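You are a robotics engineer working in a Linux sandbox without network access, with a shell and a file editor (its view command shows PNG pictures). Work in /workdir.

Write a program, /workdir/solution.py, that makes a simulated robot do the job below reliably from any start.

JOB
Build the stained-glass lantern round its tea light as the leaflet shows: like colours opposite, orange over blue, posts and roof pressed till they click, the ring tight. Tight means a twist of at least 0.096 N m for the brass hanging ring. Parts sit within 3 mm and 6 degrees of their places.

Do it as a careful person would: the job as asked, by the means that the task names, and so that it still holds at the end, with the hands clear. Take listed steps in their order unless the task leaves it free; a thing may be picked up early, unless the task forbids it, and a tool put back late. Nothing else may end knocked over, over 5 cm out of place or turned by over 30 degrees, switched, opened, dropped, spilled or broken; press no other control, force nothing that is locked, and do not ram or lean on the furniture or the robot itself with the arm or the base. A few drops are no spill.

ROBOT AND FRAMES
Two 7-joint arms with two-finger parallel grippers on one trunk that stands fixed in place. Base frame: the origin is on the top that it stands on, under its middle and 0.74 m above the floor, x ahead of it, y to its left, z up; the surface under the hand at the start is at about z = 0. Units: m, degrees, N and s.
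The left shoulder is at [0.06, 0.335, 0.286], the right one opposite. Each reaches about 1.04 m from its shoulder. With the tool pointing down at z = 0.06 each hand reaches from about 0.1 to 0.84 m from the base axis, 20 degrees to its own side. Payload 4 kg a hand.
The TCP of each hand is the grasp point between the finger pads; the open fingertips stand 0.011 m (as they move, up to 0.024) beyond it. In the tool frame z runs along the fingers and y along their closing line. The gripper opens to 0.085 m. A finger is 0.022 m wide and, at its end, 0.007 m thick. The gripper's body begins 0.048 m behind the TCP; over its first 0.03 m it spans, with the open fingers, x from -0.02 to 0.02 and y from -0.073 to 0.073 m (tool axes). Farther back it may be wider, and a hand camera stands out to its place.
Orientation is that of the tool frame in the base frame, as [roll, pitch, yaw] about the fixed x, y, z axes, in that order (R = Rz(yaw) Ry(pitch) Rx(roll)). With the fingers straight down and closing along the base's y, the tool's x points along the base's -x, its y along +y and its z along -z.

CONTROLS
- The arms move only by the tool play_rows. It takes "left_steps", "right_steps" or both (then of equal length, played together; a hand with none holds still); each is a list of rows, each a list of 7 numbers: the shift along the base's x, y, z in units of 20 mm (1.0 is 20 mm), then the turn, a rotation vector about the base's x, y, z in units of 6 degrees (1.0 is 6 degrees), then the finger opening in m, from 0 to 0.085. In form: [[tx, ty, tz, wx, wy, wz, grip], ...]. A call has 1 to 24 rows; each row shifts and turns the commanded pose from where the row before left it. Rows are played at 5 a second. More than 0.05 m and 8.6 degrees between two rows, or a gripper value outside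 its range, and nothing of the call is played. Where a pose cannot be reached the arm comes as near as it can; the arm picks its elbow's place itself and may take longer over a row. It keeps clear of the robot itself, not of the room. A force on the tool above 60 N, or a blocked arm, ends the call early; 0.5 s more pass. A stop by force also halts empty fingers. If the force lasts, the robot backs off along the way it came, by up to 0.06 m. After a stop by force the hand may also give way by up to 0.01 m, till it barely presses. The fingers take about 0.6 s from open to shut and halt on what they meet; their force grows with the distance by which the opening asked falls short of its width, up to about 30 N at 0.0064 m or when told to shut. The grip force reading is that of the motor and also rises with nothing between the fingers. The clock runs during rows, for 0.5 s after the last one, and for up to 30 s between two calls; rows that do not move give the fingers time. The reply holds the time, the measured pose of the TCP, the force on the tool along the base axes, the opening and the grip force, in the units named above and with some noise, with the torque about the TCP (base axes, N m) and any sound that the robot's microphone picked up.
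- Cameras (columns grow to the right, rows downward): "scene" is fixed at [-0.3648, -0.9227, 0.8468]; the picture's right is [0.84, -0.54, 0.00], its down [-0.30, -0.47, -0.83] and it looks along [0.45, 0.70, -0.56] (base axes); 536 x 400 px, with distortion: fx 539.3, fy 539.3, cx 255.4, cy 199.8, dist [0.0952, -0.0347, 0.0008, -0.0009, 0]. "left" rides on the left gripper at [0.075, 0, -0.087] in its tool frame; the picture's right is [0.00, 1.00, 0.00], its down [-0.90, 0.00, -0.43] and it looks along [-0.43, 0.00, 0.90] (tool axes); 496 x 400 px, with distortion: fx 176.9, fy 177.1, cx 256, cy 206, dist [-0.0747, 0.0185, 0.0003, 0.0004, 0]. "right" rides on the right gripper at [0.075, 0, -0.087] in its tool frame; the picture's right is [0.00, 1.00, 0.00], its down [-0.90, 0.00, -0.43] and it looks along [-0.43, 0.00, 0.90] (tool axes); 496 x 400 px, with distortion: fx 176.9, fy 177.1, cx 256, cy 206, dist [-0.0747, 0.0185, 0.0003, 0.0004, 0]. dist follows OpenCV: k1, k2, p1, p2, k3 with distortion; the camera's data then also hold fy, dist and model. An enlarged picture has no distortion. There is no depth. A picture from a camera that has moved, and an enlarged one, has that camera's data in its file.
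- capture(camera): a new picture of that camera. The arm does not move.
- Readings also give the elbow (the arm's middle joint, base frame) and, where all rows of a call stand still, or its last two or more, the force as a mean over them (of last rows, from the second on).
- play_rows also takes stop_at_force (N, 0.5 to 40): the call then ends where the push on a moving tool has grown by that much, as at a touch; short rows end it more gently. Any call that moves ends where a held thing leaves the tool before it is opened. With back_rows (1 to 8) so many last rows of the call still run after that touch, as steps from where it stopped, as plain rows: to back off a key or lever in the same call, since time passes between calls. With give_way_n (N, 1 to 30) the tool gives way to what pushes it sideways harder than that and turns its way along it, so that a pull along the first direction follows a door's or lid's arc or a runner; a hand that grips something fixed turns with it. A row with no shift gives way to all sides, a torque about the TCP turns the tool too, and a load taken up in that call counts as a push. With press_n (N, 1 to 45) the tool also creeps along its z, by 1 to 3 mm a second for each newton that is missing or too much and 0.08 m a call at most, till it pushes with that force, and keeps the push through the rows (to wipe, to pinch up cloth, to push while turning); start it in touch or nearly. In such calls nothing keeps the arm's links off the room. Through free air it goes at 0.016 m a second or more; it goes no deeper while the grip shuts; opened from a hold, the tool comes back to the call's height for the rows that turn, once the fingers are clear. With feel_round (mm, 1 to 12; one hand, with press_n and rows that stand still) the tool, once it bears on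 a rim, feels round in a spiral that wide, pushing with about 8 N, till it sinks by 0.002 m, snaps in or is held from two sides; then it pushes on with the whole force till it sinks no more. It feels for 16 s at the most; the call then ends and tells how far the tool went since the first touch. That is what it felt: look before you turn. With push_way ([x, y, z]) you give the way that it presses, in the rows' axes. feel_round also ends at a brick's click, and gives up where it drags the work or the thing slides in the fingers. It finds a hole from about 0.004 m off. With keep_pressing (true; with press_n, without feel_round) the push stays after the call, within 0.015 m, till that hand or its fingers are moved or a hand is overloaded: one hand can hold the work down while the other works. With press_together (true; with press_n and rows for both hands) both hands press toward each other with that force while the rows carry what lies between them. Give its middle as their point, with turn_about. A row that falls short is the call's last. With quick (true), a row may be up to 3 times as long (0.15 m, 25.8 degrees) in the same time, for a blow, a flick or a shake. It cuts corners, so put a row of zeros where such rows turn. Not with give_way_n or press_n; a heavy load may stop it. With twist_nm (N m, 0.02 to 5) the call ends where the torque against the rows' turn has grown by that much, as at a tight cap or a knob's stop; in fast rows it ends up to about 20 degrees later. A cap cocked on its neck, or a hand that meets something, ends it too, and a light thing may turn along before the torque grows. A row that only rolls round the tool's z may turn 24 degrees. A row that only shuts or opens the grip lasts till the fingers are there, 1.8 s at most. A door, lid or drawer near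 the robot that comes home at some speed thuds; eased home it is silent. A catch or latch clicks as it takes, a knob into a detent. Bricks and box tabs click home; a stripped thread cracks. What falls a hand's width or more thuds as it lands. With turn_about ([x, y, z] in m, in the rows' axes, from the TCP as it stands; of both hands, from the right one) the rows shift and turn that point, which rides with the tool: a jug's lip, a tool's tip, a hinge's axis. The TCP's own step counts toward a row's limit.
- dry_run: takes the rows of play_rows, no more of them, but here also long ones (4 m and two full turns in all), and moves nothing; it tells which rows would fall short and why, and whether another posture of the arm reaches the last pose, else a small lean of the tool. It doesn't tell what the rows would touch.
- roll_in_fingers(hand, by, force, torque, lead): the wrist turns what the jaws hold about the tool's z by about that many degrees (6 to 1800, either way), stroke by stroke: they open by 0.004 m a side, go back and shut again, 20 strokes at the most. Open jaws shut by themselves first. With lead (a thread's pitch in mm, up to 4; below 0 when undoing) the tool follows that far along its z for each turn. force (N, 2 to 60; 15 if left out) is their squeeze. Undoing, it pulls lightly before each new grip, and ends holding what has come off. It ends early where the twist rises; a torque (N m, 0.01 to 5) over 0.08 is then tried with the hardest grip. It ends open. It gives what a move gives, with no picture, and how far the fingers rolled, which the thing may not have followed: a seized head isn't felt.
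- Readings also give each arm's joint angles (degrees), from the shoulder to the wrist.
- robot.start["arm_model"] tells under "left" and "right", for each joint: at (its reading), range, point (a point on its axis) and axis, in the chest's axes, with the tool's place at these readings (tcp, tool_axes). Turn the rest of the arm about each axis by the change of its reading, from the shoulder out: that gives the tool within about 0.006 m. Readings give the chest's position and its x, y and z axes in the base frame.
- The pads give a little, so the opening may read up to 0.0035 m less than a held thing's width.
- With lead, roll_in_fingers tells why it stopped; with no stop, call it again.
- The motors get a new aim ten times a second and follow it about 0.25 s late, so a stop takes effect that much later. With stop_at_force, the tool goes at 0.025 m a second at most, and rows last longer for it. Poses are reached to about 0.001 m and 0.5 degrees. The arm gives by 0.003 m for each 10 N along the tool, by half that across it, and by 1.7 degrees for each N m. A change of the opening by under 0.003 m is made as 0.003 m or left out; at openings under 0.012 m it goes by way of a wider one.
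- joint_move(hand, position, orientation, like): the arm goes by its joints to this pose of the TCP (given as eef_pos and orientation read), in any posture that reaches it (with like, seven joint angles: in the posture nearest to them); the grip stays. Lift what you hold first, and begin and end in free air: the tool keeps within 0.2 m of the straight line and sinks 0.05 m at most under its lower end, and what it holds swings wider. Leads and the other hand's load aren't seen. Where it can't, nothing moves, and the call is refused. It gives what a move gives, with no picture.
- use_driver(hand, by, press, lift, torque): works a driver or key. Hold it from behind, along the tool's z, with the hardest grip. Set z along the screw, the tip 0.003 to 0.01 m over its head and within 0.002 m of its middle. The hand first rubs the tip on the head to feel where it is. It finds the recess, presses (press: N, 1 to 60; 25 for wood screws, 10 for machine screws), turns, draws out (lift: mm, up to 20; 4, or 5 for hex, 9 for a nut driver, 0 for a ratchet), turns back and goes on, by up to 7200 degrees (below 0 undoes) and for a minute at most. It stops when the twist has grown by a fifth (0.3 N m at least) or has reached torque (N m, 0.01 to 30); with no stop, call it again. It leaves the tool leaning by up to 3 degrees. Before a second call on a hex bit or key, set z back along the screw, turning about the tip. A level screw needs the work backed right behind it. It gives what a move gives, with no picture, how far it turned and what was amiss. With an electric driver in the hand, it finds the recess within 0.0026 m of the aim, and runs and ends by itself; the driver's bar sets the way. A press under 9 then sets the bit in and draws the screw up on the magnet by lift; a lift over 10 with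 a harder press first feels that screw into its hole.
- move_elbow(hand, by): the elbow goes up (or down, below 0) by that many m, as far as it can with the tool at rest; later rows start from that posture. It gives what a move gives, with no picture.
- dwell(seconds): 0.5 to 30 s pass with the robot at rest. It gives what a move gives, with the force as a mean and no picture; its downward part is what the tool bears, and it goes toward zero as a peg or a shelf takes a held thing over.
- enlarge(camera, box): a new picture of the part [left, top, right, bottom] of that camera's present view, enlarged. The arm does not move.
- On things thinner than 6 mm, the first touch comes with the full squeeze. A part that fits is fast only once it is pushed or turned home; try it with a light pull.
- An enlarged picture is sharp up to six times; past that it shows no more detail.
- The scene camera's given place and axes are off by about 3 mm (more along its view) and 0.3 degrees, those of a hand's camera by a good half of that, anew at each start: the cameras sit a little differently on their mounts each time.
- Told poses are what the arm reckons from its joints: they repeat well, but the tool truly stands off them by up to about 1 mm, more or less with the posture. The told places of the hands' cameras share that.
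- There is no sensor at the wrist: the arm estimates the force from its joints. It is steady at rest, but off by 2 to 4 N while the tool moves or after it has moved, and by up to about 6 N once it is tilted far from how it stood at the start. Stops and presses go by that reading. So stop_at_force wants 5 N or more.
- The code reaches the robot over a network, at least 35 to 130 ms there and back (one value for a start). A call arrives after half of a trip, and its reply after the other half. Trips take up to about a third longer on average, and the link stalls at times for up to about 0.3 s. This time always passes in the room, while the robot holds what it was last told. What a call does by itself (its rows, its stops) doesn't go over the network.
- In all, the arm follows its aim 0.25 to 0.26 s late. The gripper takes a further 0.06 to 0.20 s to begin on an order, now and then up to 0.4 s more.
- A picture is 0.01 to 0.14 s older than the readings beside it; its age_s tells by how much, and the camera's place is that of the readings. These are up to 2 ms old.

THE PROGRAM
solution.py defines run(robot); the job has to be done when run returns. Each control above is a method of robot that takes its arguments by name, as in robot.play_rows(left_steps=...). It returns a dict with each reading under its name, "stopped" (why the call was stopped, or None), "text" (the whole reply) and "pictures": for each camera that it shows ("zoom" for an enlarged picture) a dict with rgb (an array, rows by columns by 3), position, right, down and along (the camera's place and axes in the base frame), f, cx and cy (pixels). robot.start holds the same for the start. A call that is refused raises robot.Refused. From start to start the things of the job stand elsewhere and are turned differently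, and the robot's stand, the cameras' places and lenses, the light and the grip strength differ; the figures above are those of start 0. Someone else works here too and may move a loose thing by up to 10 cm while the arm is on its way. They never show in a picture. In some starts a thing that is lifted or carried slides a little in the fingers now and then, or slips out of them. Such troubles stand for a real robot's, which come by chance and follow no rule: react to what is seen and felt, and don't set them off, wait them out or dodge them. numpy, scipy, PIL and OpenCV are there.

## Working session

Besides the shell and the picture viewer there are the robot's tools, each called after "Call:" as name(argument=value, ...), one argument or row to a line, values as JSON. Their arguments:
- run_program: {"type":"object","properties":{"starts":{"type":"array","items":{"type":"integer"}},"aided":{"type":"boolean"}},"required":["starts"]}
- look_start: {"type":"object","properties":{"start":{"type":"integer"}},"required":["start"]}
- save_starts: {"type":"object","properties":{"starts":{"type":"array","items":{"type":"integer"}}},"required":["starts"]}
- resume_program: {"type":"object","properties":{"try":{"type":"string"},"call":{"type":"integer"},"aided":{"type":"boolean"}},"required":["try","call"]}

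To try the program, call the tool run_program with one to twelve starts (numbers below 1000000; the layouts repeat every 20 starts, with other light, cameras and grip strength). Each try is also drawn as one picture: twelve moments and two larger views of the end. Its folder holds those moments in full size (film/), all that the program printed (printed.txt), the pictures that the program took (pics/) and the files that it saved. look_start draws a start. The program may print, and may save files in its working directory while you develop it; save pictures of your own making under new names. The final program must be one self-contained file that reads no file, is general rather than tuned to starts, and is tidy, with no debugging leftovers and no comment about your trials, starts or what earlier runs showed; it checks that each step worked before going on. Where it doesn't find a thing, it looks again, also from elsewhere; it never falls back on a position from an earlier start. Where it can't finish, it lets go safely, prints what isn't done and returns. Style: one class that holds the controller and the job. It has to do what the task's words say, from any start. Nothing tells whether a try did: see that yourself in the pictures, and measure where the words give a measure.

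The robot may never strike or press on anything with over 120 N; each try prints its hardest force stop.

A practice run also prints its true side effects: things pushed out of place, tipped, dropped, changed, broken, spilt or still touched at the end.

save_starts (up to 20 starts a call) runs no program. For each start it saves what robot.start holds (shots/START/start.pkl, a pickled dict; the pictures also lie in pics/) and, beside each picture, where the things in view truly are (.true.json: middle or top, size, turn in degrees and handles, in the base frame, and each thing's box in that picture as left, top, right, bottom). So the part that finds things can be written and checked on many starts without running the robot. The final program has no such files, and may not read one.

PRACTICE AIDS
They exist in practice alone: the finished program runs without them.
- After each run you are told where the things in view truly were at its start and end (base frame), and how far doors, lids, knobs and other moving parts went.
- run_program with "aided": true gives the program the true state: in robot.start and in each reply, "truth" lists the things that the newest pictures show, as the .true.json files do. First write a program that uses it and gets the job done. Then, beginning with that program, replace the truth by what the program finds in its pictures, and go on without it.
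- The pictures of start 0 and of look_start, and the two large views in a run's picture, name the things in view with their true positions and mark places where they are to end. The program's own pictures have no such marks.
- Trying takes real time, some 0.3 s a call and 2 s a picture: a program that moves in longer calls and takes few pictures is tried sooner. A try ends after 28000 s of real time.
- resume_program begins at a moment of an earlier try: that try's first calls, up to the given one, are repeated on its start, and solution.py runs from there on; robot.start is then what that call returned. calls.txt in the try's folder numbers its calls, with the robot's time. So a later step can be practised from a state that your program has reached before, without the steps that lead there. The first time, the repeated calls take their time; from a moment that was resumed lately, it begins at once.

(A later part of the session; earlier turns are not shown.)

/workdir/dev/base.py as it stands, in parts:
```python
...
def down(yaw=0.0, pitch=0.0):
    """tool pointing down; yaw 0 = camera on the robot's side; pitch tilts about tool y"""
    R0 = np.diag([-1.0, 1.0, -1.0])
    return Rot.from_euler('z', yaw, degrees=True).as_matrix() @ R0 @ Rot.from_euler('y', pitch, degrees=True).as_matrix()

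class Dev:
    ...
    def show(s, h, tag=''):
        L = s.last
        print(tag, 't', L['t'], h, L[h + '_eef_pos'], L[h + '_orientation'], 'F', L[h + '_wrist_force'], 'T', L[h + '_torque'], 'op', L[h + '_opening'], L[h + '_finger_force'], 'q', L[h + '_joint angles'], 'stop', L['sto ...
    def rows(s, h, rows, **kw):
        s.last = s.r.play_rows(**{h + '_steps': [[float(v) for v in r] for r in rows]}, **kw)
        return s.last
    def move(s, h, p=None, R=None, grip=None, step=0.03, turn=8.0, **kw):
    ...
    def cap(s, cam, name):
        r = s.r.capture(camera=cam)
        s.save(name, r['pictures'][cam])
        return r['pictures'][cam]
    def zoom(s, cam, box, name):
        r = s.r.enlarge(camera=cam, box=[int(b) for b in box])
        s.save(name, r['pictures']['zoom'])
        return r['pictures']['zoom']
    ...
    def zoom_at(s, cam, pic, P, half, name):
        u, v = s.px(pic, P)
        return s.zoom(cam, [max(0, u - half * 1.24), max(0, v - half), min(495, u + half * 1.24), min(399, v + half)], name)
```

View /workdir/pics/a.png

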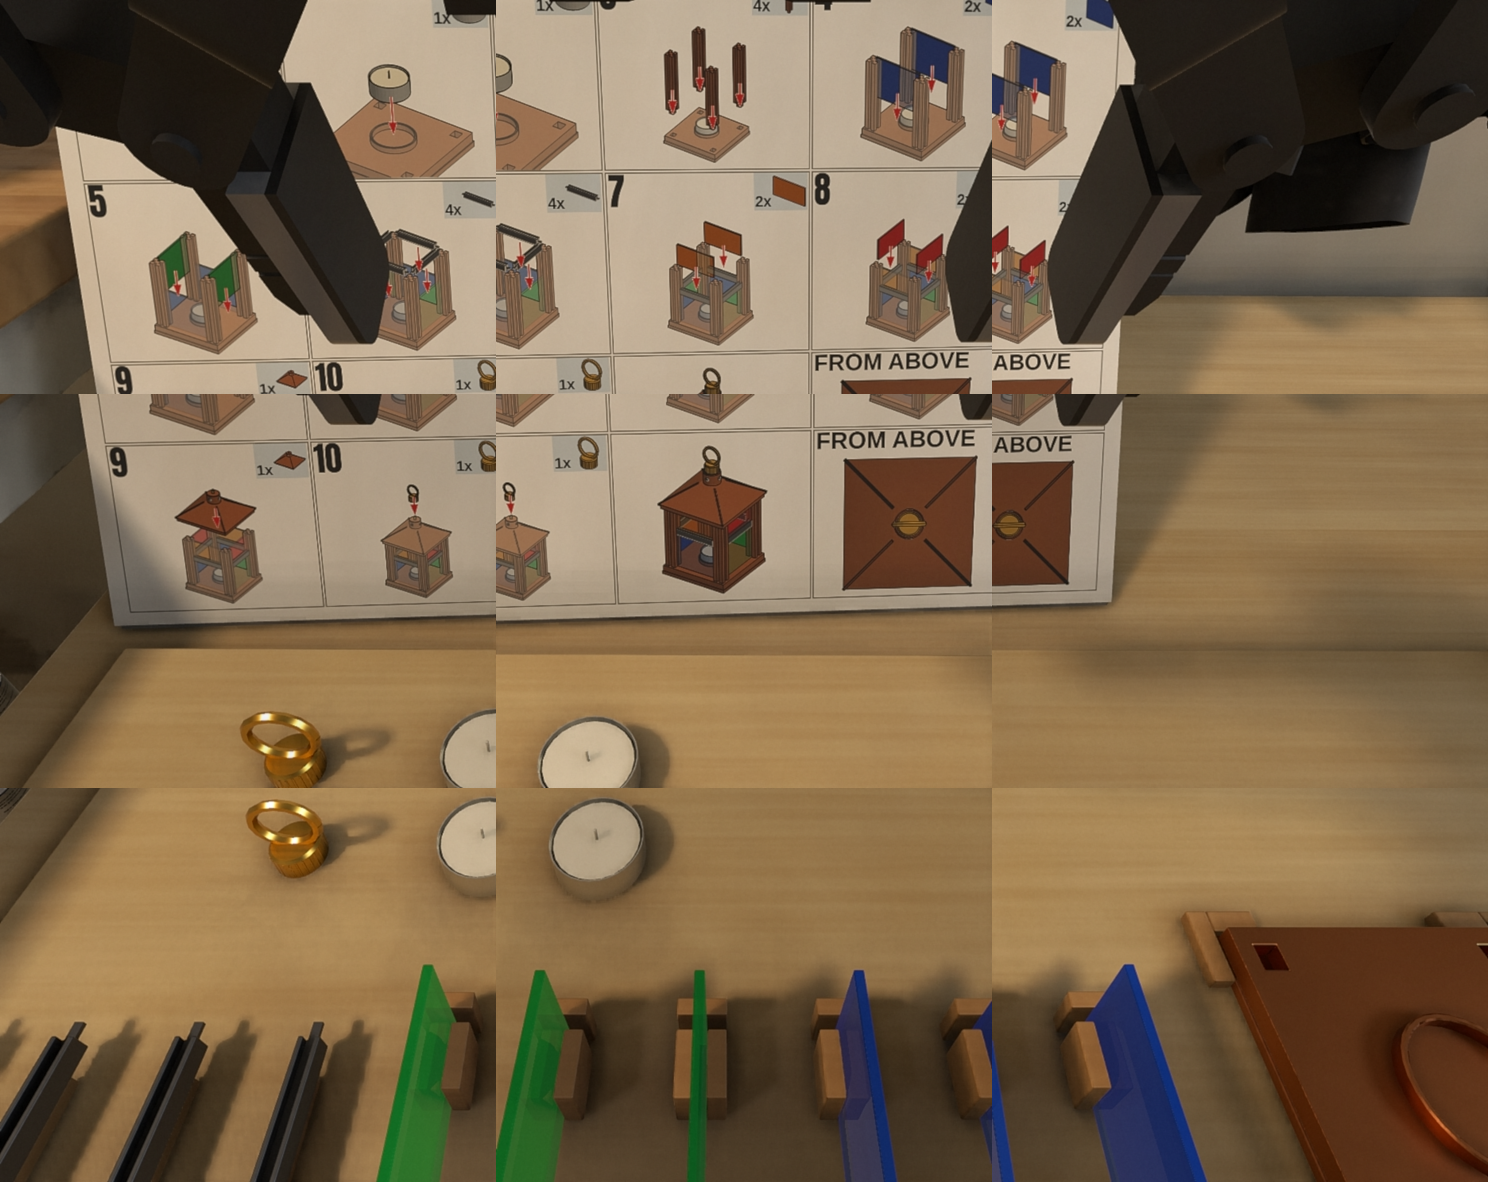

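View /workdir/pics/b.png

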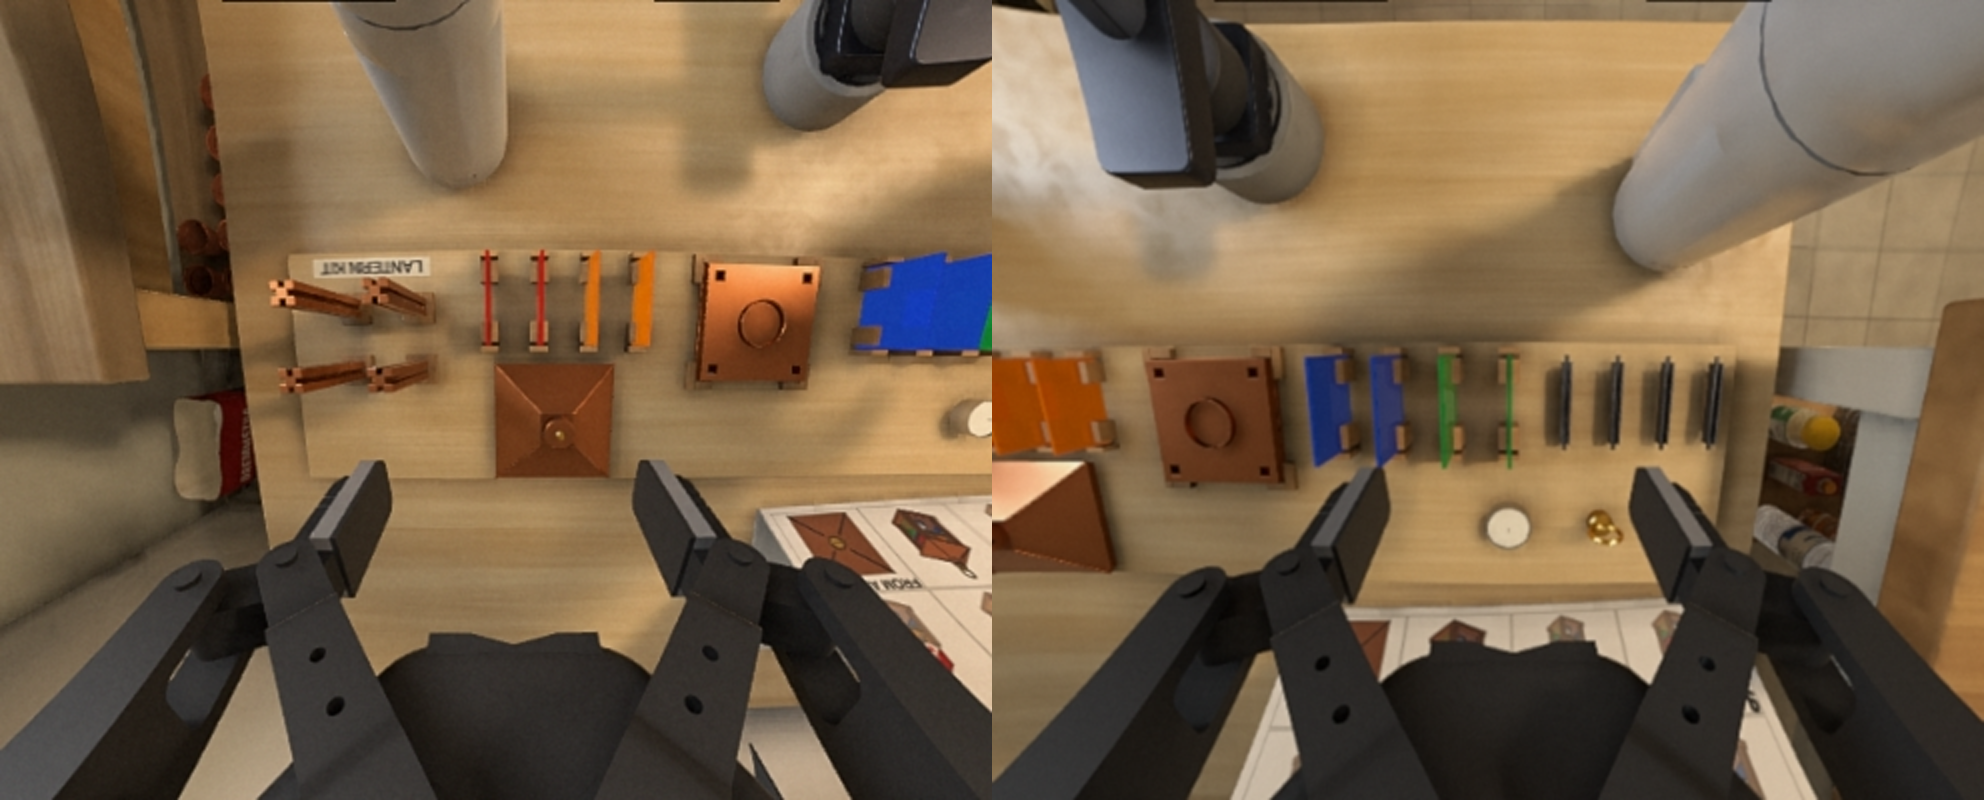

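```bash
cd /workdir && cat > dev/e2.py <<'EOF'
def run(robot):
    d = Dev(robot)
    d.move('left', [0.30, 0.2, 0.30], down(0, -25)); d.show('left')
    pic = d.cap('left', 'leaf')
    d.zoom('left', [200, 170, 320, 266], 'leafz1')
    d.move('left', [0.33, 0.28, 0.30], down(0, -10)); d.show('left')
    pic = d.cap('left', 'leafb')
    d.zoom('left', [200, 170, 320, 266], 'leafz2')
    d.move('left', [0.3, 0.26, 0.2], down(0, 0))
    d.move('left', [0.3, 0.26, 0.11], down(0, 0)); d.show('left')
    pic = d.cap('left', 'ring')
    d.zoom_at('left', pic, [0.32, 0.28, 0.035], 34, 'ringz')
    d.zoom_at('left', pic, [0.32, 0.2, 0.03], 34, 'teaz')
    d.move('left', [0.24, 0.285, 0.09], down(0, 0)); d.show('left')
    pic = d.cap('left', 'bars')
    d.zoom_at('left', pic, [0.24, 0.285, 0.03], 34, 'barz1')
    d.zoom_at('left', pic, [0.19, 0.285, 0.03], 34, 'barz2')
    d.move('left', [0.23, 0.285, 0.13], down(0, 0)); 
    d.move('left', [0.213, 0.245, 0.13], down(-90, 0)); d.show('left')
    pic = d.cap('left', 'bars2')
    d.zoom_at('left', pic, [0.213, 0.245, 0.03], 50, 'barz3')
    d.move('left', [0.213, 0.1, 0.15], down(-90, 0)); d.show('left')
    pic = d.cap('left', 'panes2')
    d.zoom_at('left', pic, [0.213, 0.065, 0.03], 50, 'panez')
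    d.move('left', [0.3, 0.25, 0.25], down(0, 0));
    d.move('right', [0.3, -0.06, 0.25], down(0, 0))
    d.move('right', [0.3, -0.055, 0.10], down(0, 0)); d.show('right')
    pic = d.cap('right', 'base')
    d.zoom_at('right', pic, [0.235, -0.055, 0.03], 80, 'basez')
    d.zoom_at('right', pic, [0.275, -0.095, 0.03], 34, 'basez2')
    d.move('right', [0.3, -0.06, 0.2], down(0, 0))
    d.move('right', [0.34, -0.23, 0.16], down(0, 0)); d.show('right')
    pic = d.cap('right', 'roof')
    d.zoom_at('right', pic, [0.32, -0.235, 0.05], 70, 'roofz')
    d.move('right', [0.32, -0.33, 0.2], down(0, 0))
    d.move('right', [0.32, -0.395, 0.17], down(0, 0)); d.show('right')
    pic = d.cap('right', 'posts')
    d.zoom_at('right', pic, [0.273, -0.365, 0.129], 34, 'postz')
    d.zoom_at('right', pic, [0.273, -0.365, 0.02], 34, 'postz2')
    d.move('right', [0.32, -0.3, 0.22], down(0, 0))
    d.move('right', [0.42, -0.3, 0.2], down(90, 0))
    d.move('right', [0.42, -0.3, 0.15], down(160, -25)); d.show('right')
    pic = d.cap('right', 'side')
    d.zoom_at('right', pic, [0.32, -0.235, 0.05], 50, 'sidez1')
    d.zoom_at('right', pic, [0.273, -0.365, 0.08], 50, 'sidez2')
EOF
cat dev/base.py dev/e2.py > solution.py
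```

```text
(no output)
```

Call:
run_program(
  starts=[0],
)

```text
start 0: the program ran to its end; ended at 34 s after 43 calls; force stops 0; side effects: none; picture: runs/004_start0/film.png
truly, at the start (base frame, m): white tea light middle [0.32, 0.2, 0.023], turned -90.0 degrees; tall blue pane middle [0.213, 0.065, 0.045], turned 0.0 degrees; grey glazing bar middle [0.213, 0.245, 0.028], turned 0.0 degrees; short orange pane middle [0.213, -0.165, 0.035], turned 0.0 degrees; tall blue pane middle [0.213, 0.11, 0.045], turned 0.0 degrees; grey glazing bar middle [0.213, 0.285, 0.028], turned 0.0 degrees; short orange pane middle [0.213, -0.21, 0.035], turned 0.0 degrees; tall green pane middle [0.213, 0.155, 0.045], turned 0.0 degrees; grey glazing bar middle [0.213, 0.325, 0.028], turned 0.0 degrees; short red pane middle [0.213, -0.255, 0.035], turned 0.0 degrees; tall green pane middle [0.213, 0.2, 0.045], turned 0.0 degrees; grey glazing bar middle [0.213, 0.365, 0.028], turned 0.0 degrees; short red pane middle [0.213, -0.3, 0.035], turned 0.0 degrees; grooved lantern post middle [0.273, -0.365, 0.073], turned -90.0 degrees; grooved lantern post middle [0.273, -0.425, 0.073], turned -90.0 degrees; grooved lantern post middle [0.217, -0.365, 0.073], turned -90.0 degrees
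truly, at the end (base frame, m): white tea light middle [0.32, 0.2, 0.023], turned -90.0 degrees; tall blue pane middle [0.213, 0.065, 0.045], turned 0.0 degrees; grey glazing bar middle [0.213, 0.245, 0.028], turned 0.0 degrees; short orange pane middle [0.213, -0.165, 0.035], turned 0.0 degrees; tall blue pane middle [0.213, 0.11, 0.045], turned 0.0 degrees; grey glazing bar middle [0.213, 0.285, 0.028], turned 0.0 degrees; short orange pane middle [0.213, -0.21, 0.035], turned 0.0 degrees; tall green pane middle [0.213, 0.155, 0.045], turned 0.0 degrees; grey glazing bar middle [0.213, 0.325, 0.028], turned 0.0 degrees; short red pane middle [0.213, -0.255, 0.035], turned 0.0 degrees; tall green pane middle [0.213, 0.2, 0.045], turned 0.0 degrees; grey glazing bar middle [0.213, 0.365, 0.028], turned 0.0 degrees; short red pane middle [0.213, -0.3, 0.035], turned 0.0 degrees; grooved lantern post middle [0.273, -0.365, 0.073], turned -90.0 degrees; grooved lantern post middle [0.273, -0.425, 0.073], turned -90.0 degrees; grooved lantern post middle [0.217, -0.365, 0.073], turned -90.0 degrees
 t 1.8 left [0.2996, 0.2003, 0.2997] [-179.9, 25.3, -180.0] F [1.0, 1.1, 1.0] T [0.07, 0.18, -0.01] op 0.0851 0.0 q [-10.5, -24.5, -35.9, 126.7, -4.5, 50.4, 156.4] stop None
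 t 3.1 left [0.3298, 0.2802, 0.2997] [-179.8, 9.7, 180.0] F [-0.8, 0.9, 0.9] T [0.02, -0.12, -0.16] op 0.0851 0.2 q [-7.6, -10.6, -15.9, 117.6, -1.9, 63.0, 172.5] stop None
 t 6.2 left [0.2999, 0.2608, 0.1095] [-179.7, -0.6, 180.0] F [0.0, 0.2, -1.4] T [0.16, -0.06, 0.11] op 0.0851 0.2 q [-1.1, 15.1, -19.4, 136.8, 9.0, 29.8, 154.4] stop None
 t 7.9 left [0.2591, 0.2768, 0.0964] [-179.9, 0.2, -180.0] F [0.6, 0.0, -1.5] T [0.18, -0.09, -0.19] op 0.0851 0.0 q [-19.6, 16.5, -40.7, 145.0, 26.5, 24.4, 135.7] stop None
 t 12.9 left [0.2156, 0.2471, 0.1303] [-179.5, -0.1, 99.9] F [-0.9, 1.3, 0.3] T [-0.24, -0.05, -0.2] op 0.0851 0.1 q [-42.4, 29.8, -93.4, 144.8, 42.7, 46.2, 175.8] stop None
 t 14.6 left [0.2122, 0.0995, 0.1498] [179.9, -0.4, 89.9] F [0.0, 2.0, -0.1] T [-0.07, -0.02, 0.02] op 0.0851 0.2 q [-1.3, 39.1, -86.1, 128.1, 47.1, 59.6, 157.6] stop None
 t 21.9 right [0.2999, -0.0548, 0.1001] [-180.0, 0.1, 180.0] F [1.6, -0.1, 1.2] T [-0.13, 0.27, 0.12] op 0.0851 0.0 q [14.2, 35.6, -49.4, 117.6, 39.1, 44.6, 92.3] stop None
 t 25.3 right [0.3399, -0.2306, 0.1592] [179.8, -0.1, -180.0] F [1.2, -0.1, 0.8] T [0.1, 0.29, 0.03] op 0.0851 0.0 q [-31.2, 23.9, -64.9, 124.2, 28.9, 48.8, 128.4] stop None
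 t 27.9 right [0.32, -0.3947, 0.1701] [-179.9, -0.1, -179.9] F [1.1, 0.7, 0.6] T [-0.24, 0.2, 0.01] op 0.0851 0.0 q [-75.4, 25.0, -79.2, 127.4, 31.8, 52.2, 156.6] stop None
 t 33.5 right [0.4083, -0.2982, 0.201] [-179.7, -0.1, -97.8] F [0.2, -0.6, 1.7] T [0.11, -0.04, -0.04] op 0.0851 0.1 q [-34.0, 80.3, -124.6, 111.9, 66.1, 117.3, 175.5] stop None
```

```bash
cd /workdir; cat > dev/sheet.py <<'EOF'
import sys, cv2, numpy as np, os
def sheet(paths, out, cols=3, scale=1.0, flip=False):
    ims=[]
    for p in paths:
        i=cv2.imread(p)
        if i is None: i=np.zeros((400,496,3),np.uint8)
        if flip: i=i[::-1,::-1].copy()
        if scale!=1: i=cv2.resize(i,None,fx=scale,fy=scale,interpolation=cv2.INTER_CUBIC if scale>1 else cv2.INTER_AREA)
        cv2.putText(i,os.path.basename(p)[:-4],(3,14),cv2.FONT_HERSHEY_SIMPLEX,0.5,(255,255,255),1)
        ims.append(i)
    W=max(i.shape[1] for i in ims);H=max(i.shape[0] for i in ims)
    R=(len(ims)+cols-1)//cols
    s=np.zeros((H*R,W*cols,3),np.uint8)
    for k,i in enumerate(ims):
        s[(k//cols)*H:(k//cols)*H+i.shape[0],(k%cols)*W:(k%cols)*W+i.shape[1]]=i
    cv2.imwrite(out,s)
if __name__=='__main__':
    d=sys.argv[1]; out=sys.argv[2]; cols=int(sys.argv[3]); sc=float(sys.argv[4])
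    sheet([os.path.join(d,n if n.endswith('.png') else n+'.png') for n in sys.argv[5:]], out, cols, sc)
EOF
python3 dev/sheet.py runs/004_start0 pics/a.png 3 1 leafz1 leafz2 ringz teaz barz1 barz2 barz3 panez bars2
python3 dev/sheet.py runs/004_start0 pics/b.png 3 1 base basez basez2 roofz posts postz postz2 side sidez1
```

```text
(no output)
```

View /workdir/pics/a.png

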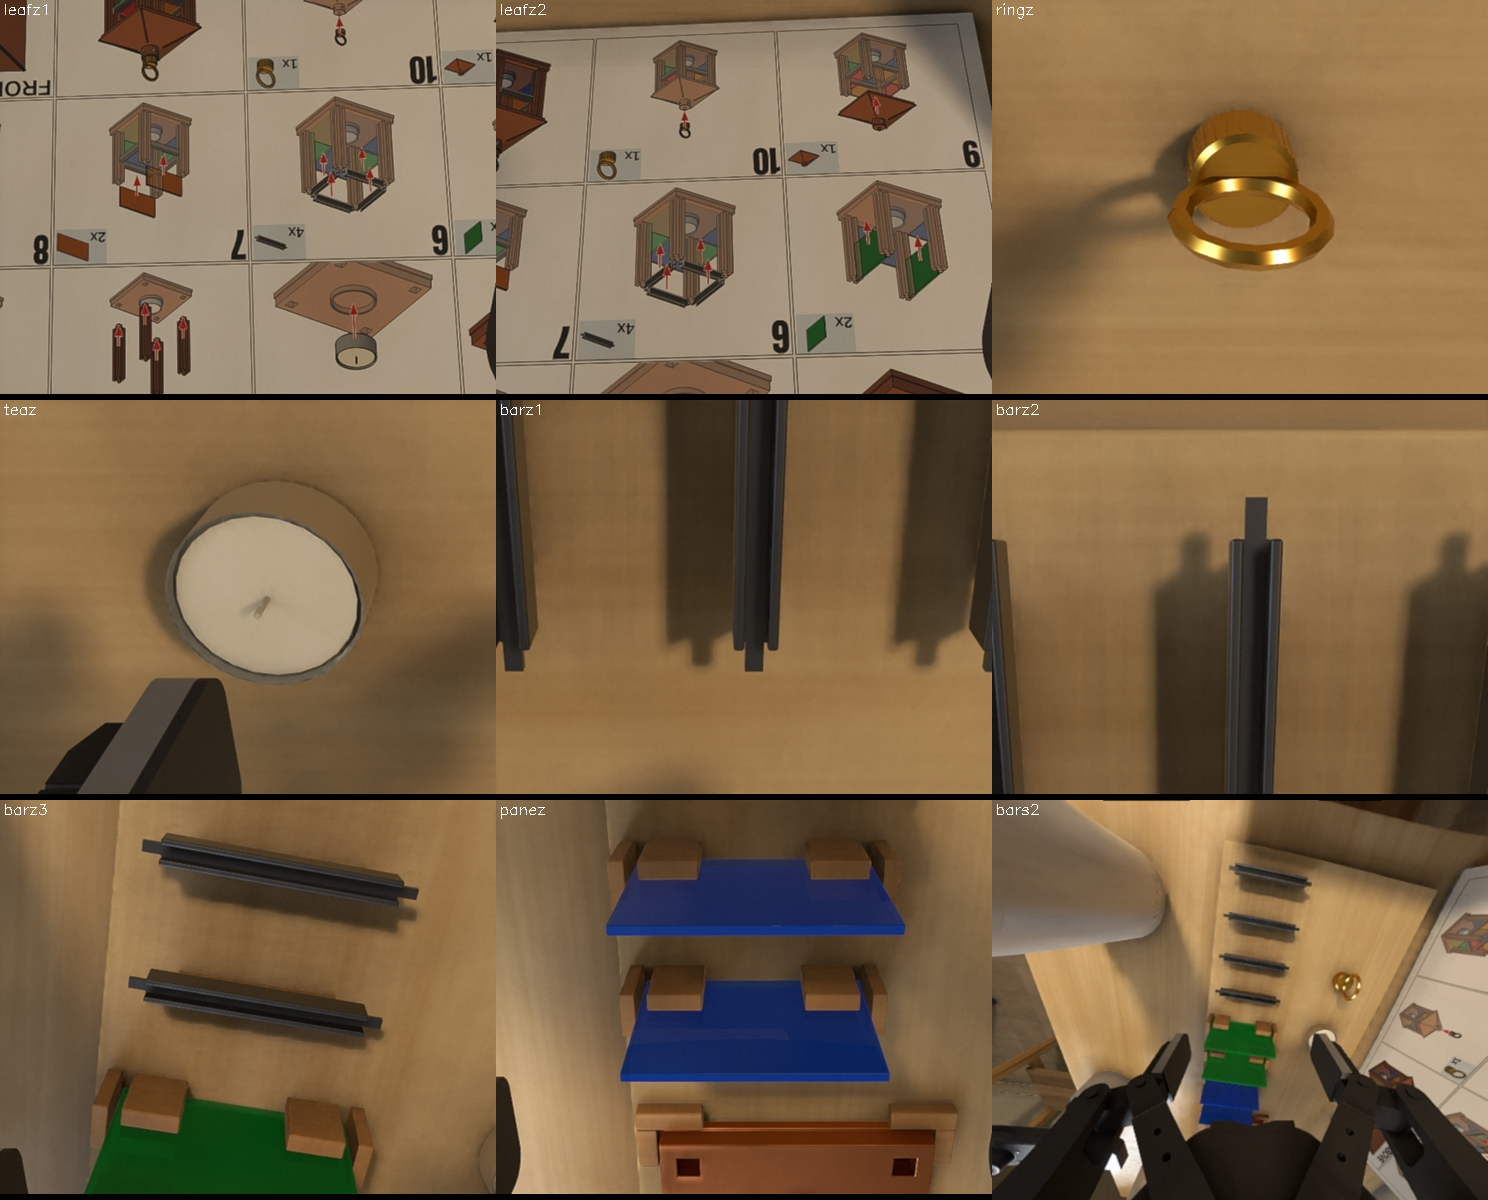

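View /workdir/pics/b.png

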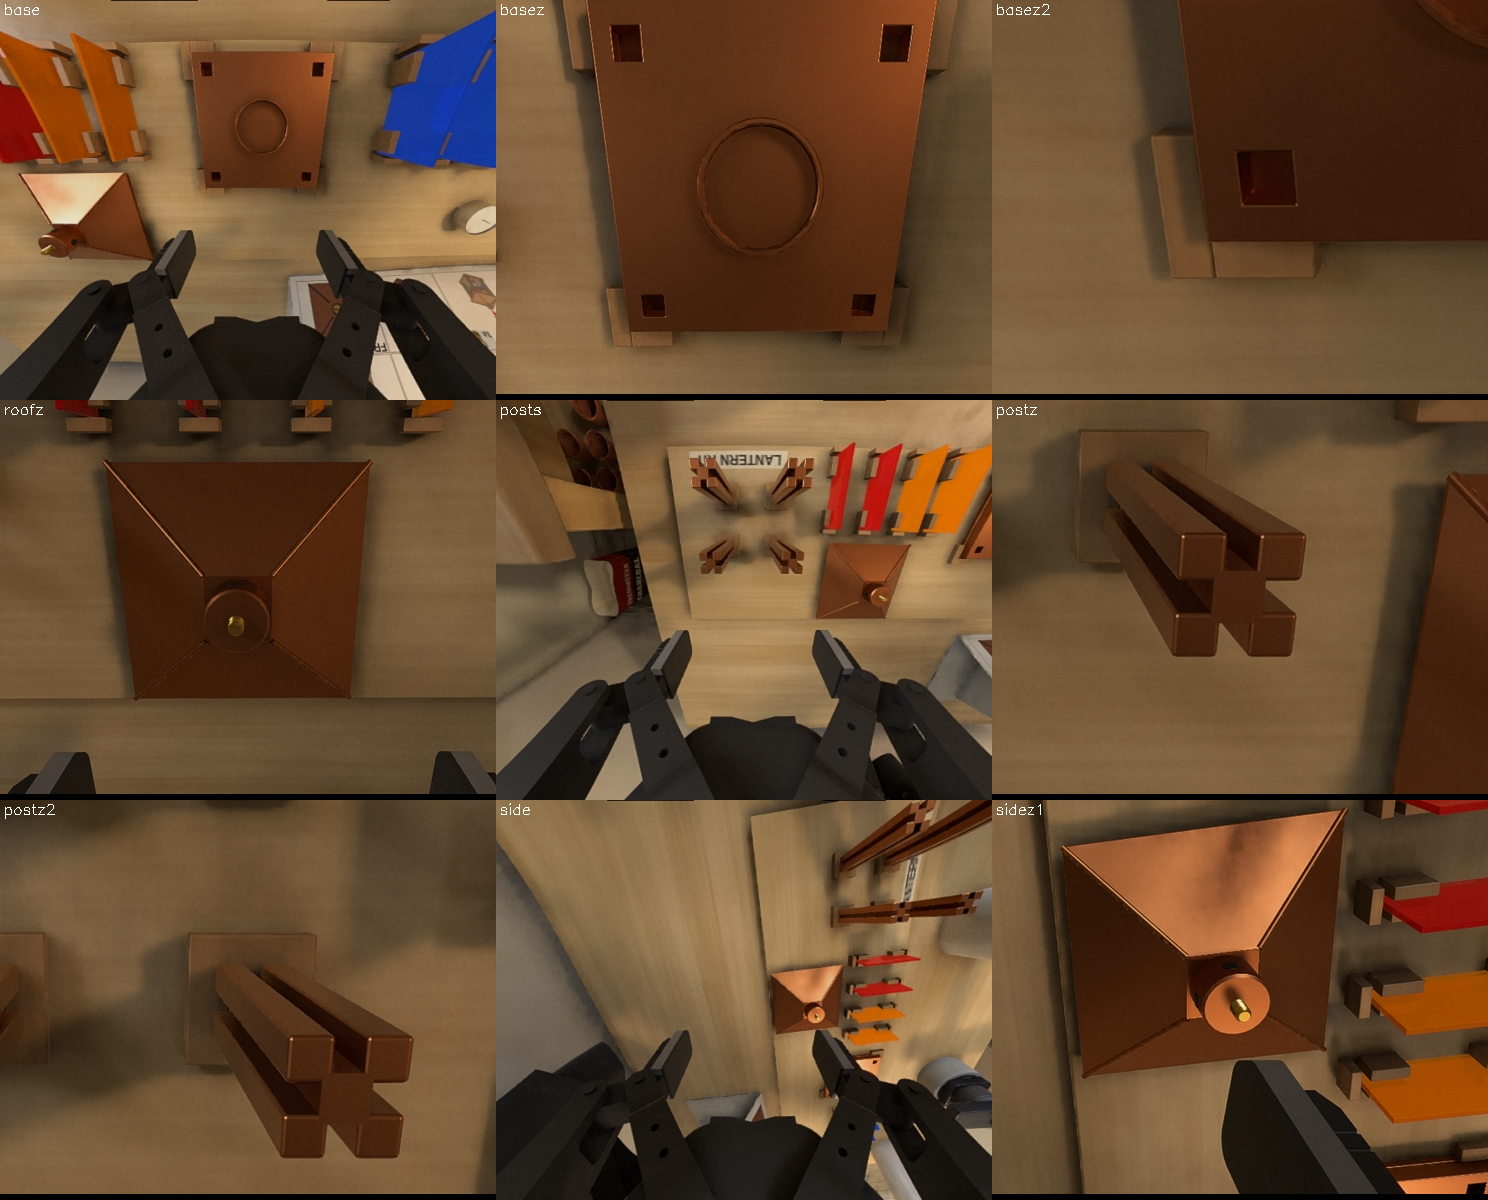

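```bash
cd /workdir; cat > dev/geo.py <<'EOF'
import pickle, numpy as np, cv2, json, os
def load(p):
    if os.path.exists(p+'.pkl'):
        return pickle.load(open(p+'.pkl','rb'))['pic']
    d=json.load(open(p+'.json'))
    for k in ('position','right','down','along','dist'):
        if k in d: d[k]=np.array(d[k],float)
    d['rgb']=cv2.imread(p+'.png')[:,:,::-1].copy()
    return d
def project(pic,P):
    d=np.asarray(P,float)-pic['position']
    x,y,z=d@pic['right'],d@pic['down'],d@pic['along']
    x,y=x/z,y/z
    if pic.get('dist') is not None:
        k1,k2,p1,p2,k3=pic['dist']; r2=x*x+y*y
        f=1+k1*r2+k2*r2*r2+k3*r2**3
        x,y=x*f+2*p1*x*y+p2*(r2+2*x*x), y*f+p1*(r2+2*y*y)+2*p2*x*y
    return np.stack([pic['cx']+pic['f']*x,pic['cy']+pic.get('fy',pic['f'])*y],-1)
def ray(pic,uv):
    uv=np.asarray(uv,float)
    x=(uv[...,0]-pic['cx'])/pic['f']; y=(uv[...,1]-pic['cy'])/pic.get('fy',pic['f'])
    if pic.get('dist') is not None:
        k1,k2,p1,p2,k3=pic['dist']; x0,y0=x,y
        for _ in range(12):
            r2=x*x+y*y; f=1+k1*r2+k2*r2*r2+k3*r2**3
            x,y=(x0-2*p1*x*y-p2*(r2+2*x*x))/f,(y0-p1*(r2+2*y*y)-2*p2*x*y)/f
    return x[...,None]*pic['right']+y[...,None]*pic['down']+pic['along']
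def onplane(pic,uv,z,axis=2):
    r=ray(pic,uv); t=(z-pic['position'][axis])/r[...,axis]
    return pic['position']+r*t[...,None]
def tri(obs):
    A=np.zeros((3,3));b=np.zeros(3)
    for pic,uv in obs:
        r=ray(pic,uv); r/=np.linalg.norm(r); M=np.eye(3)-np.outer(r,r); A+=M; b+=M@pic['position']
    P=np.linalg.solve(A,b)
    return P,[np.round(project(p,P)-uv,1) for p,uv in obs]
def ortho(pic,c,half,z,res=0.0002,grid=0.01):
    n=int(2*half/res)
    g=(np.arange(n)-n/2)*res
    X,Y=np.meshgrid(c[0]+g,c[1]+g,indexing='ij')
    uv=project(pic,np.stack([X,Y,np.full_like(X,z)],-1)).astype(np.float32)
    im=cv2.remap(pic['rgb'],uv[...,0],uv[...,1],cv2.INTER_CUBIC)[:,:,::-1].copy()
    if grid:
        for a in (0,1):
            for k in range(int(np.ceil((c[a]-half)/grid)),int((c[a]+half)/grid)+1):
                i=int(round((k*grid-c[a])/res+n/2))
                if a==0:
                    im[i:i+1,::4]=255; cv2.putText(im,f'{k*grid*1000:.0f}',(0,i-2),0,0.35,(0,255,255))
                else:
                    im[::4,i:i+1]=255; cv2.putText(im,f'{k*grid*1000:.0f}',(i+2,10),0,0.35,(0,255,255))
    return im
EOF
python3 -c "
import sys; sys.path.insert(0,'dev')
from geo import *
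np.set_printoptions(precision=4,suppress=True)
R='runs/004_start0/'
bz=load(R+'basez'); pz=load(R+'panez'); b2=load(R+'basez2')
# hole centres at y+ side
print(tri([(bz,(896-496,43)),(pz,(688-496,1167-800))]))
print(tri([(bz,(864-496,305)),(pz,(905-496,1167-800))]))
rz=load(R+'roofz'); sz=load(R+'sidez1')
print('roof corners')
for a,b in [((105,61),(1345-992,10)),((372,61),(1325-992,249)),((135,298),(1063-992,47)),((352,298),(1084-992,277)),((236,227),(1243-992,215)),((237,221),(1237-992,203)),((204,176),(1258-992,149)),((272,241),(1187-992,219))]:
    print(tri([(rz,a),(sz,b)]))
"

```

```text
(array([ 0.189 , -0.0083,  0.0294]), [array([-0.5,  6. ]), array([-3.8,  0.9])])
(array([ 0.2726, -0.0081,  0.0293]), [array([-0.1,  4.3]), array([-4.6, -0.8])])
roof corners
(array([ 0.2672, -0.2968,  0.0186]), [array([1.6, 1.7]), array([ 2.1, -1.5])])
(array([ 0.2667, -0.1824,  0.0169]), [array([0. , 0.1]), array([ 0.2, -0. ])])
(array([ 0.3804, -0.2971,  0.0197]), [array([0.6, 0.5]), array([ 0.7, -0.9])])
(array([ 0.3809, -0.1823,  0.0182]), [array([-0.2, -0.2]), array([-0.1,  0.3])])
(array([ 0.3238, -0.2398,  0.0715]), [array([0.8, 0.8]), array([ 0.9, -0.9])])
(array([ 0.3237, -0.2401,  0.0634]), [array([-0., -0.]), array([0.1, 0. ])])
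(array([ 0.3101, -0.2538,  0.0466]), [array([1., 1.]), array([ 1.2, -1.1])])
(array([ 0.3384, -0.2257,  0.0468]), [array([0.2, 0.2]), array([ 0.3, -0.3])])
```

```bash
cd /workdir; python3 -c "
import sys; sys.path.insert(0,'dev')
from geo import *
R='runs/004_start0/'
a=ortho(load(R+'postz'),(0.273,-0.365),0.012,0.129,0.00004,0.002)
b=ortho(load(R+'basez'),(0.231,-0.05),0.06,0.029,0.0002,0.01)
c=ortho(load(R+'basez2'),(0.273,-0.092),0.012,0.029,0.00004,0.002)
d=ortho(load(R+'barz2'),(0.181,0.285),0.012,0.033,0.00004,0.002)
e=ortho(load(R+'roofz'),(0.324,-0.24),0.024,0.0634,0.00008,0.005)
f=ortho(load(R+'ringz'),(0.32,0.26),0.024,0.027,0.00008,0.005)
ims=[cv2.resize(i,(600,600)) for i in (a,b,c,d,e,f)]
cv2.imwrite('pics/a.png',np.vstack([np.hstack(ims[:3]),np.hstack(ims[3:])]))
"

```

```text
(no output)
```

View /workdir/pics/a.png

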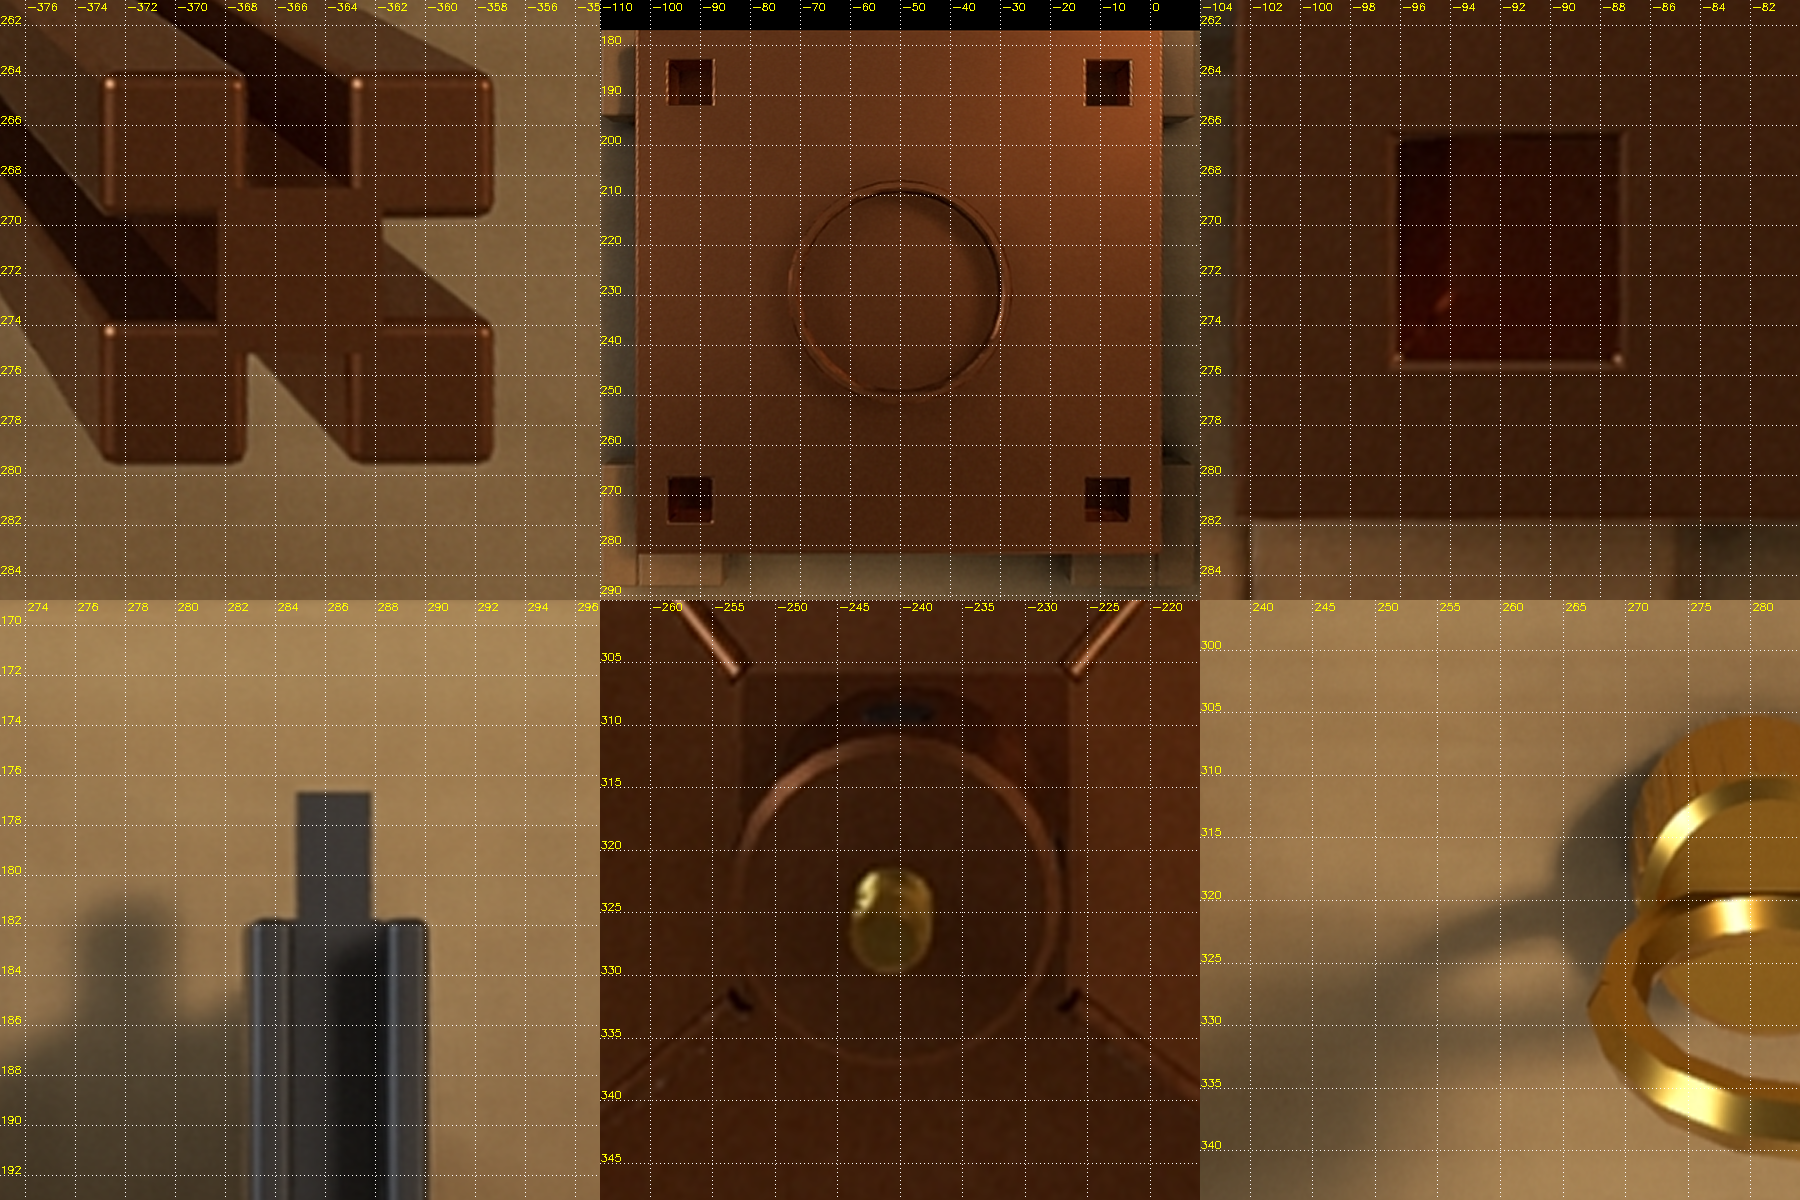

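```bash
cd /workdir && cat > dev/e3.py <<'EOF'
def truth(d, name, near):
    T = [t for t in d.last.get('truth', []) if name in t['name']]
    if not T: return None
    t = min(T, key=lambda t: np.linalg.norm(np.array(t['centre'][:2]) - near[:2]))
    return t['centre'], t['yaw'], t['tilt']
def run(robot):
    d = Dev(robot)
    d.move('left', [0.38, 0.3, 0.33], down(0, 0))
    h = 'right'
    d.move(h, [0.273, -0.365, 0.18], down(0, 18), grip=0.04); d.show(h, 'above')
    for i in range(2):
        d.rows(h, [[0,0,0,0,0,0,0.04]]); d.show(h, 'zero')
    for i in range(3):
        d.rows(h, [[0.01,0,0,0,0,0,0.04]]); d.show(h, '+0.2x')
    for i in range(3):
        d.rows(h, [[0,0.01,0,0,0,0,0.04]]); d.show(h, '+0.2y')
    for i in range(2):
        d.move(h, [0.273, -0.365, 0.18], down(0, 18), grip=0.04); d.show(h, 'again')
    pic = d.cap(h, 'p0')
    tip = np.array([0.273, -0.365, 0.102]); R = down(0, 18)
    tcp = tip - R[:, 2] * 0.024 + [-0.003, 0, 0]
    d.move(h, tcp + [0, 0, 0.05], R); d.move(h, tcp, R, step=0.01); d.show(h, 'at')
    d.move(h, tcp, R); d.show(h, 'at')
    d.rows(h, [[0,0,0,0,0,0,0.0]]); d.grip[h] = 0; d.show(h, 'shut')
    pic = d.cap(h, 'p1')
    d.move(h, tcp + [0, 0, 0.02], R, step=0.005); d.show(h, 'lift')
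    d.move(h, tcp + [0, 0, 0.13], R); d.show(h, 'lift')
    pic = d.cap(h, 'p2'); print(truth(d, 'post', tcp))
    d.zoom_at(h, pic, [0.273, -0.365, 0.2], 60, 'p2z')
    off = tcp - [0.273, -0.365, 0.017]
    goal = np.array([0.273, -0.008, 0.029]) + off
    d.move(h, [goal[0], goal[1], tcp[2] + 0.13], R)
    d.move(h, goal + [0, 0, 0.004], R); d.move(h, goal + [0, 0, 0.004], R); d.show(h, 'over')
    pic = d.cap(h, 'p3'); print(truth(d, 'post', goal))
    d.zoom_at(h, pic, [0.273, -0.008, 0.04], 34, 'p3z')
    d.move('left', [0.33, 0.15, 0.2], down(-90+180+0, 0))
    d.move('left', [0.30, 0.13, 0.12], down(0, 0)); d.show('left')
    pic = d.cap('left', 'o3')
    d.zoom_at('left', pic, [0.273, -0.008, 0.04], 34, 'o3z')
    d.rows(h, [[0,0,-0.1,0,0,0,0.0]] * 10, stop_at_force=6); print(d.last['text'])
    pic = d.cap(h, 'p4'); print(truth(d, 'post', goal))
    d.rows(h, [[0,0,-0.05,0,0,0,0.0]] * 12, stop_at_force=25); print(d.last['text'])
    pic = d.cap(h, 'p5'); print(truth(d, 'post', goal))
    pic = d.cap('left', 'o5')
    print(d.last.keys())
EOF
cat dev/base.py dev/e3.py > solution.py
```

```text
(no output)
```

Call:
run_program(
  starts=[0],
  aided=true,
)

```text
start 0: the program ran to its end; ended at 37 s after 36 calls; force stops 0; side effects: gl post0 is still touched; picture: runs/005_start0/film.png
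truly, at the start (base frame, m): white tea light middle [0.32, 0.2, 0.023], turned -90.0 degrees; tall blue pane middle [0.213, 0.065, 0.045], turned 0.0 degrees; grey glazing bar middle [0.213, 0.245, 0.028], turned 0.0 degrees; short orange pane middle [0.213, -0.165, 0.035], turned 0.0 degrees; tall blue pane middle [0.213, 0.11, 0.045], turned 0.0 degrees; grey glazing bar middle [0.213, 0.285, 0.028], turned 0.0 degrees; short orange pane middle [0.213, -0.21, 0.035], turned 0.0 degrees; tall green pane middle [0.213, 0.155, 0.045], turned 0.0 degrees; grey glazing bar middle [0.213, 0.325, 0.028], turned 0.0 degrees; short red pane middle [0.213, -0.255, 0.035], turned 0.0 degrees; tall green pane middle [0.213, 0.2, 0.045], turned 0.0 degrees; grey glazing bar middle [0.213, 0.365, 0.028], turned 0.0 degrees; short red pane middle [0.213, -0.3, 0.035], turned 0.0 degrees; grooved lantern post middle [0.273, -0.365, 0.073], turned -90.0 degrees; grooved lantern post middle [0.273, -0.425, 0.073], turned -90.0 degrees; grooved lantern post middle [0.217, -0.365, 0.073], turned -90.0 degrees
truly, at the end (base frame, m): white tea light middle [0.32, 0.2, 0.023], turned -90.0 degrees; tall blue pane middle [0.213, 0.065, 0.045], turned 0.0 degrees; grey glazing bar middle [0.213, 0.245, 0.028], turned 0.0 degrees; short orange pane middle [0.213, -0.165, 0.035], turned 0.0 degrees; tall blue pane middle [0.213, 0.11, 0.045], turned 0.0 degrees; grey glazing bar middle [0.213, 0.285, 0.028], turned 0.0 degrees; short orange pane middle [0.213, -0.21, 0.035], turned 0.0 degrees; tall green pane middle [0.213, 0.155, 0.045], turned 0.0 degrees; grey glazing bar middle [0.213, 0.325, 0.028], turned 0.0 degrees; short red pane middle [0.213, -0.255, 0.035], turned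 0.0 degrees; tall green pane middle [0.213, 0.2, 0.045], turned 0.0 degrees; grey glazing bar middle [0.213, 0.365, 0.028], turned 0.0 degrees; short red pane middle [0.213, -0.3, 0.035], turned 0.0 degrees; grooved lantern post middle [0.272, -0.008, 0.077], turned -90.0 degrees; grooved lantern post middle [0.273, -0.425, 0.073], turned -90.0 degrees; grooved lantern post middle [0.217, -0.365, 0.073], turned -90.0 degrees
q [11.2, 44.4, -56.5, 100.0, 22.4, 63.2, 106.1] stop None
([0.273, -0.008, 0.089], -90.0, 0)
 t 31.0 left [0.3005, 0.1289, 0.1203] [-180.0, -0.2, 179.7] F [0.0, 1.8, 1.3] T [-0.03, -0.11, -0.24] op 0.0851 0.1 q [-2.6, 30.0, -57.0, 124.9, 36.8, 44.1, 101.4] stop None
t: 33.3
left_eef_pos: [0.3005, 0.1297, 0.1198]
left_orientation: [180.0, -0.2, 179.9]
left_wrist_force: [-0.3, 1.3, 0.9]
left_torque: [-0.07, -0.14, -0.27]
left_opening: 0.0851
left_finger_force: 0.1
left_joint angles: [-2.6, 29.9, -56.9, 125.0, 36.8, 44.0, 101.2]
left_elbow: [0.265, 0.3479, 0.653]
right_eef_pos: [0.2778, -0.0081, 0.1304]
right_orientation: [179.9, -18.0, 179.6]
right_wrist_force: [1.2, 0.5, 2.2]
right_torque: [-0.18, 0.0, 0.02]
right_opening: 0.0161
right_finger_force: 29.7
right_joint angles: [11.6, 45.3, -55.8, 100.7, 23.2, 61.7, 105.8]
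right_elbow: [0.351, -0.278, 0.585]
right joints allow a turn about the tool's z of: [360.0, -110.0]
chest position: [-0.0001, 0.0, 0.286]
chest axes: [[1.0, 0.0, 0.0], [0.0, 1.0, 0.0], [0.0, 0.0, 1.0]]
stopped in row 8 (right hand): the force on the tool changed by as much as was asked; the commanded pose now lies on the row's line, as far along as the tool got
([0.273, -0.008, 0.078], -90.0, 0)
t: 36.4
left_eef_pos: [0.3005, 0.1297, 0.1199]
left_orientation: [180.0, -0.1, 179.9]
left_wrist_force: [-0.3, 1.4, 0.9]
left_torque: [-0.06, -0.13, -0.28]
left_opening: 0.0851
left_finger_force: 0.0
left_joint angles: [-2.6, 29.9, -56.9, 125.0, 36.8, 44.0, 101.2]
left_elbow: [0.265, 0.3479, 0.653]
right_eef_pos: [0.2774, -0.0076, 0.1292]
right_orientation: [-180.0, -18.0, 179.7]
right_wrist_force: [-1.7, -2.7, 24.8]
right_torque: [-0.33, 0.14, 0.04]
right_opening: 0.0161
right_finger_force: 29.8
right_joint angles: [11.8, 45.5, -55.7, 100.7, 23.3, 61.6, 105.7]
right_elbow: [0.3522, -0.2772, 0.585]
right joints allow a turn about the tool's z of: [360.0, -110.0]
chest position: [-0.0002, 0.0, 0.286]
chest axes: [[1.0, 0.0, 0.0002], [0.0, 1.0, 0.0], [-0.0002, 0.0, 1.0]]
heard: snap
([0.272, -0.008, 0.077], -90.0, 0)
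dict_keys(['stopped', 'text', 't', 'left_eef_pos', 'left_orientation', 'left_wrist_force', 'left_torque', 'left_opening', 'left_finger_force', 'left_joint angles', 'left_elbow', 'right_eef_pos', 'right_orientation', 'right_wrist_force', 'right_torque', 'right_opening', 'right_finger_force', 'right_joint angles', 'right_elbow', "right joints allow a turn about the tool's z of", 'chest position', 'chest axes', 'heard', 'truth', 'pictures'])
```

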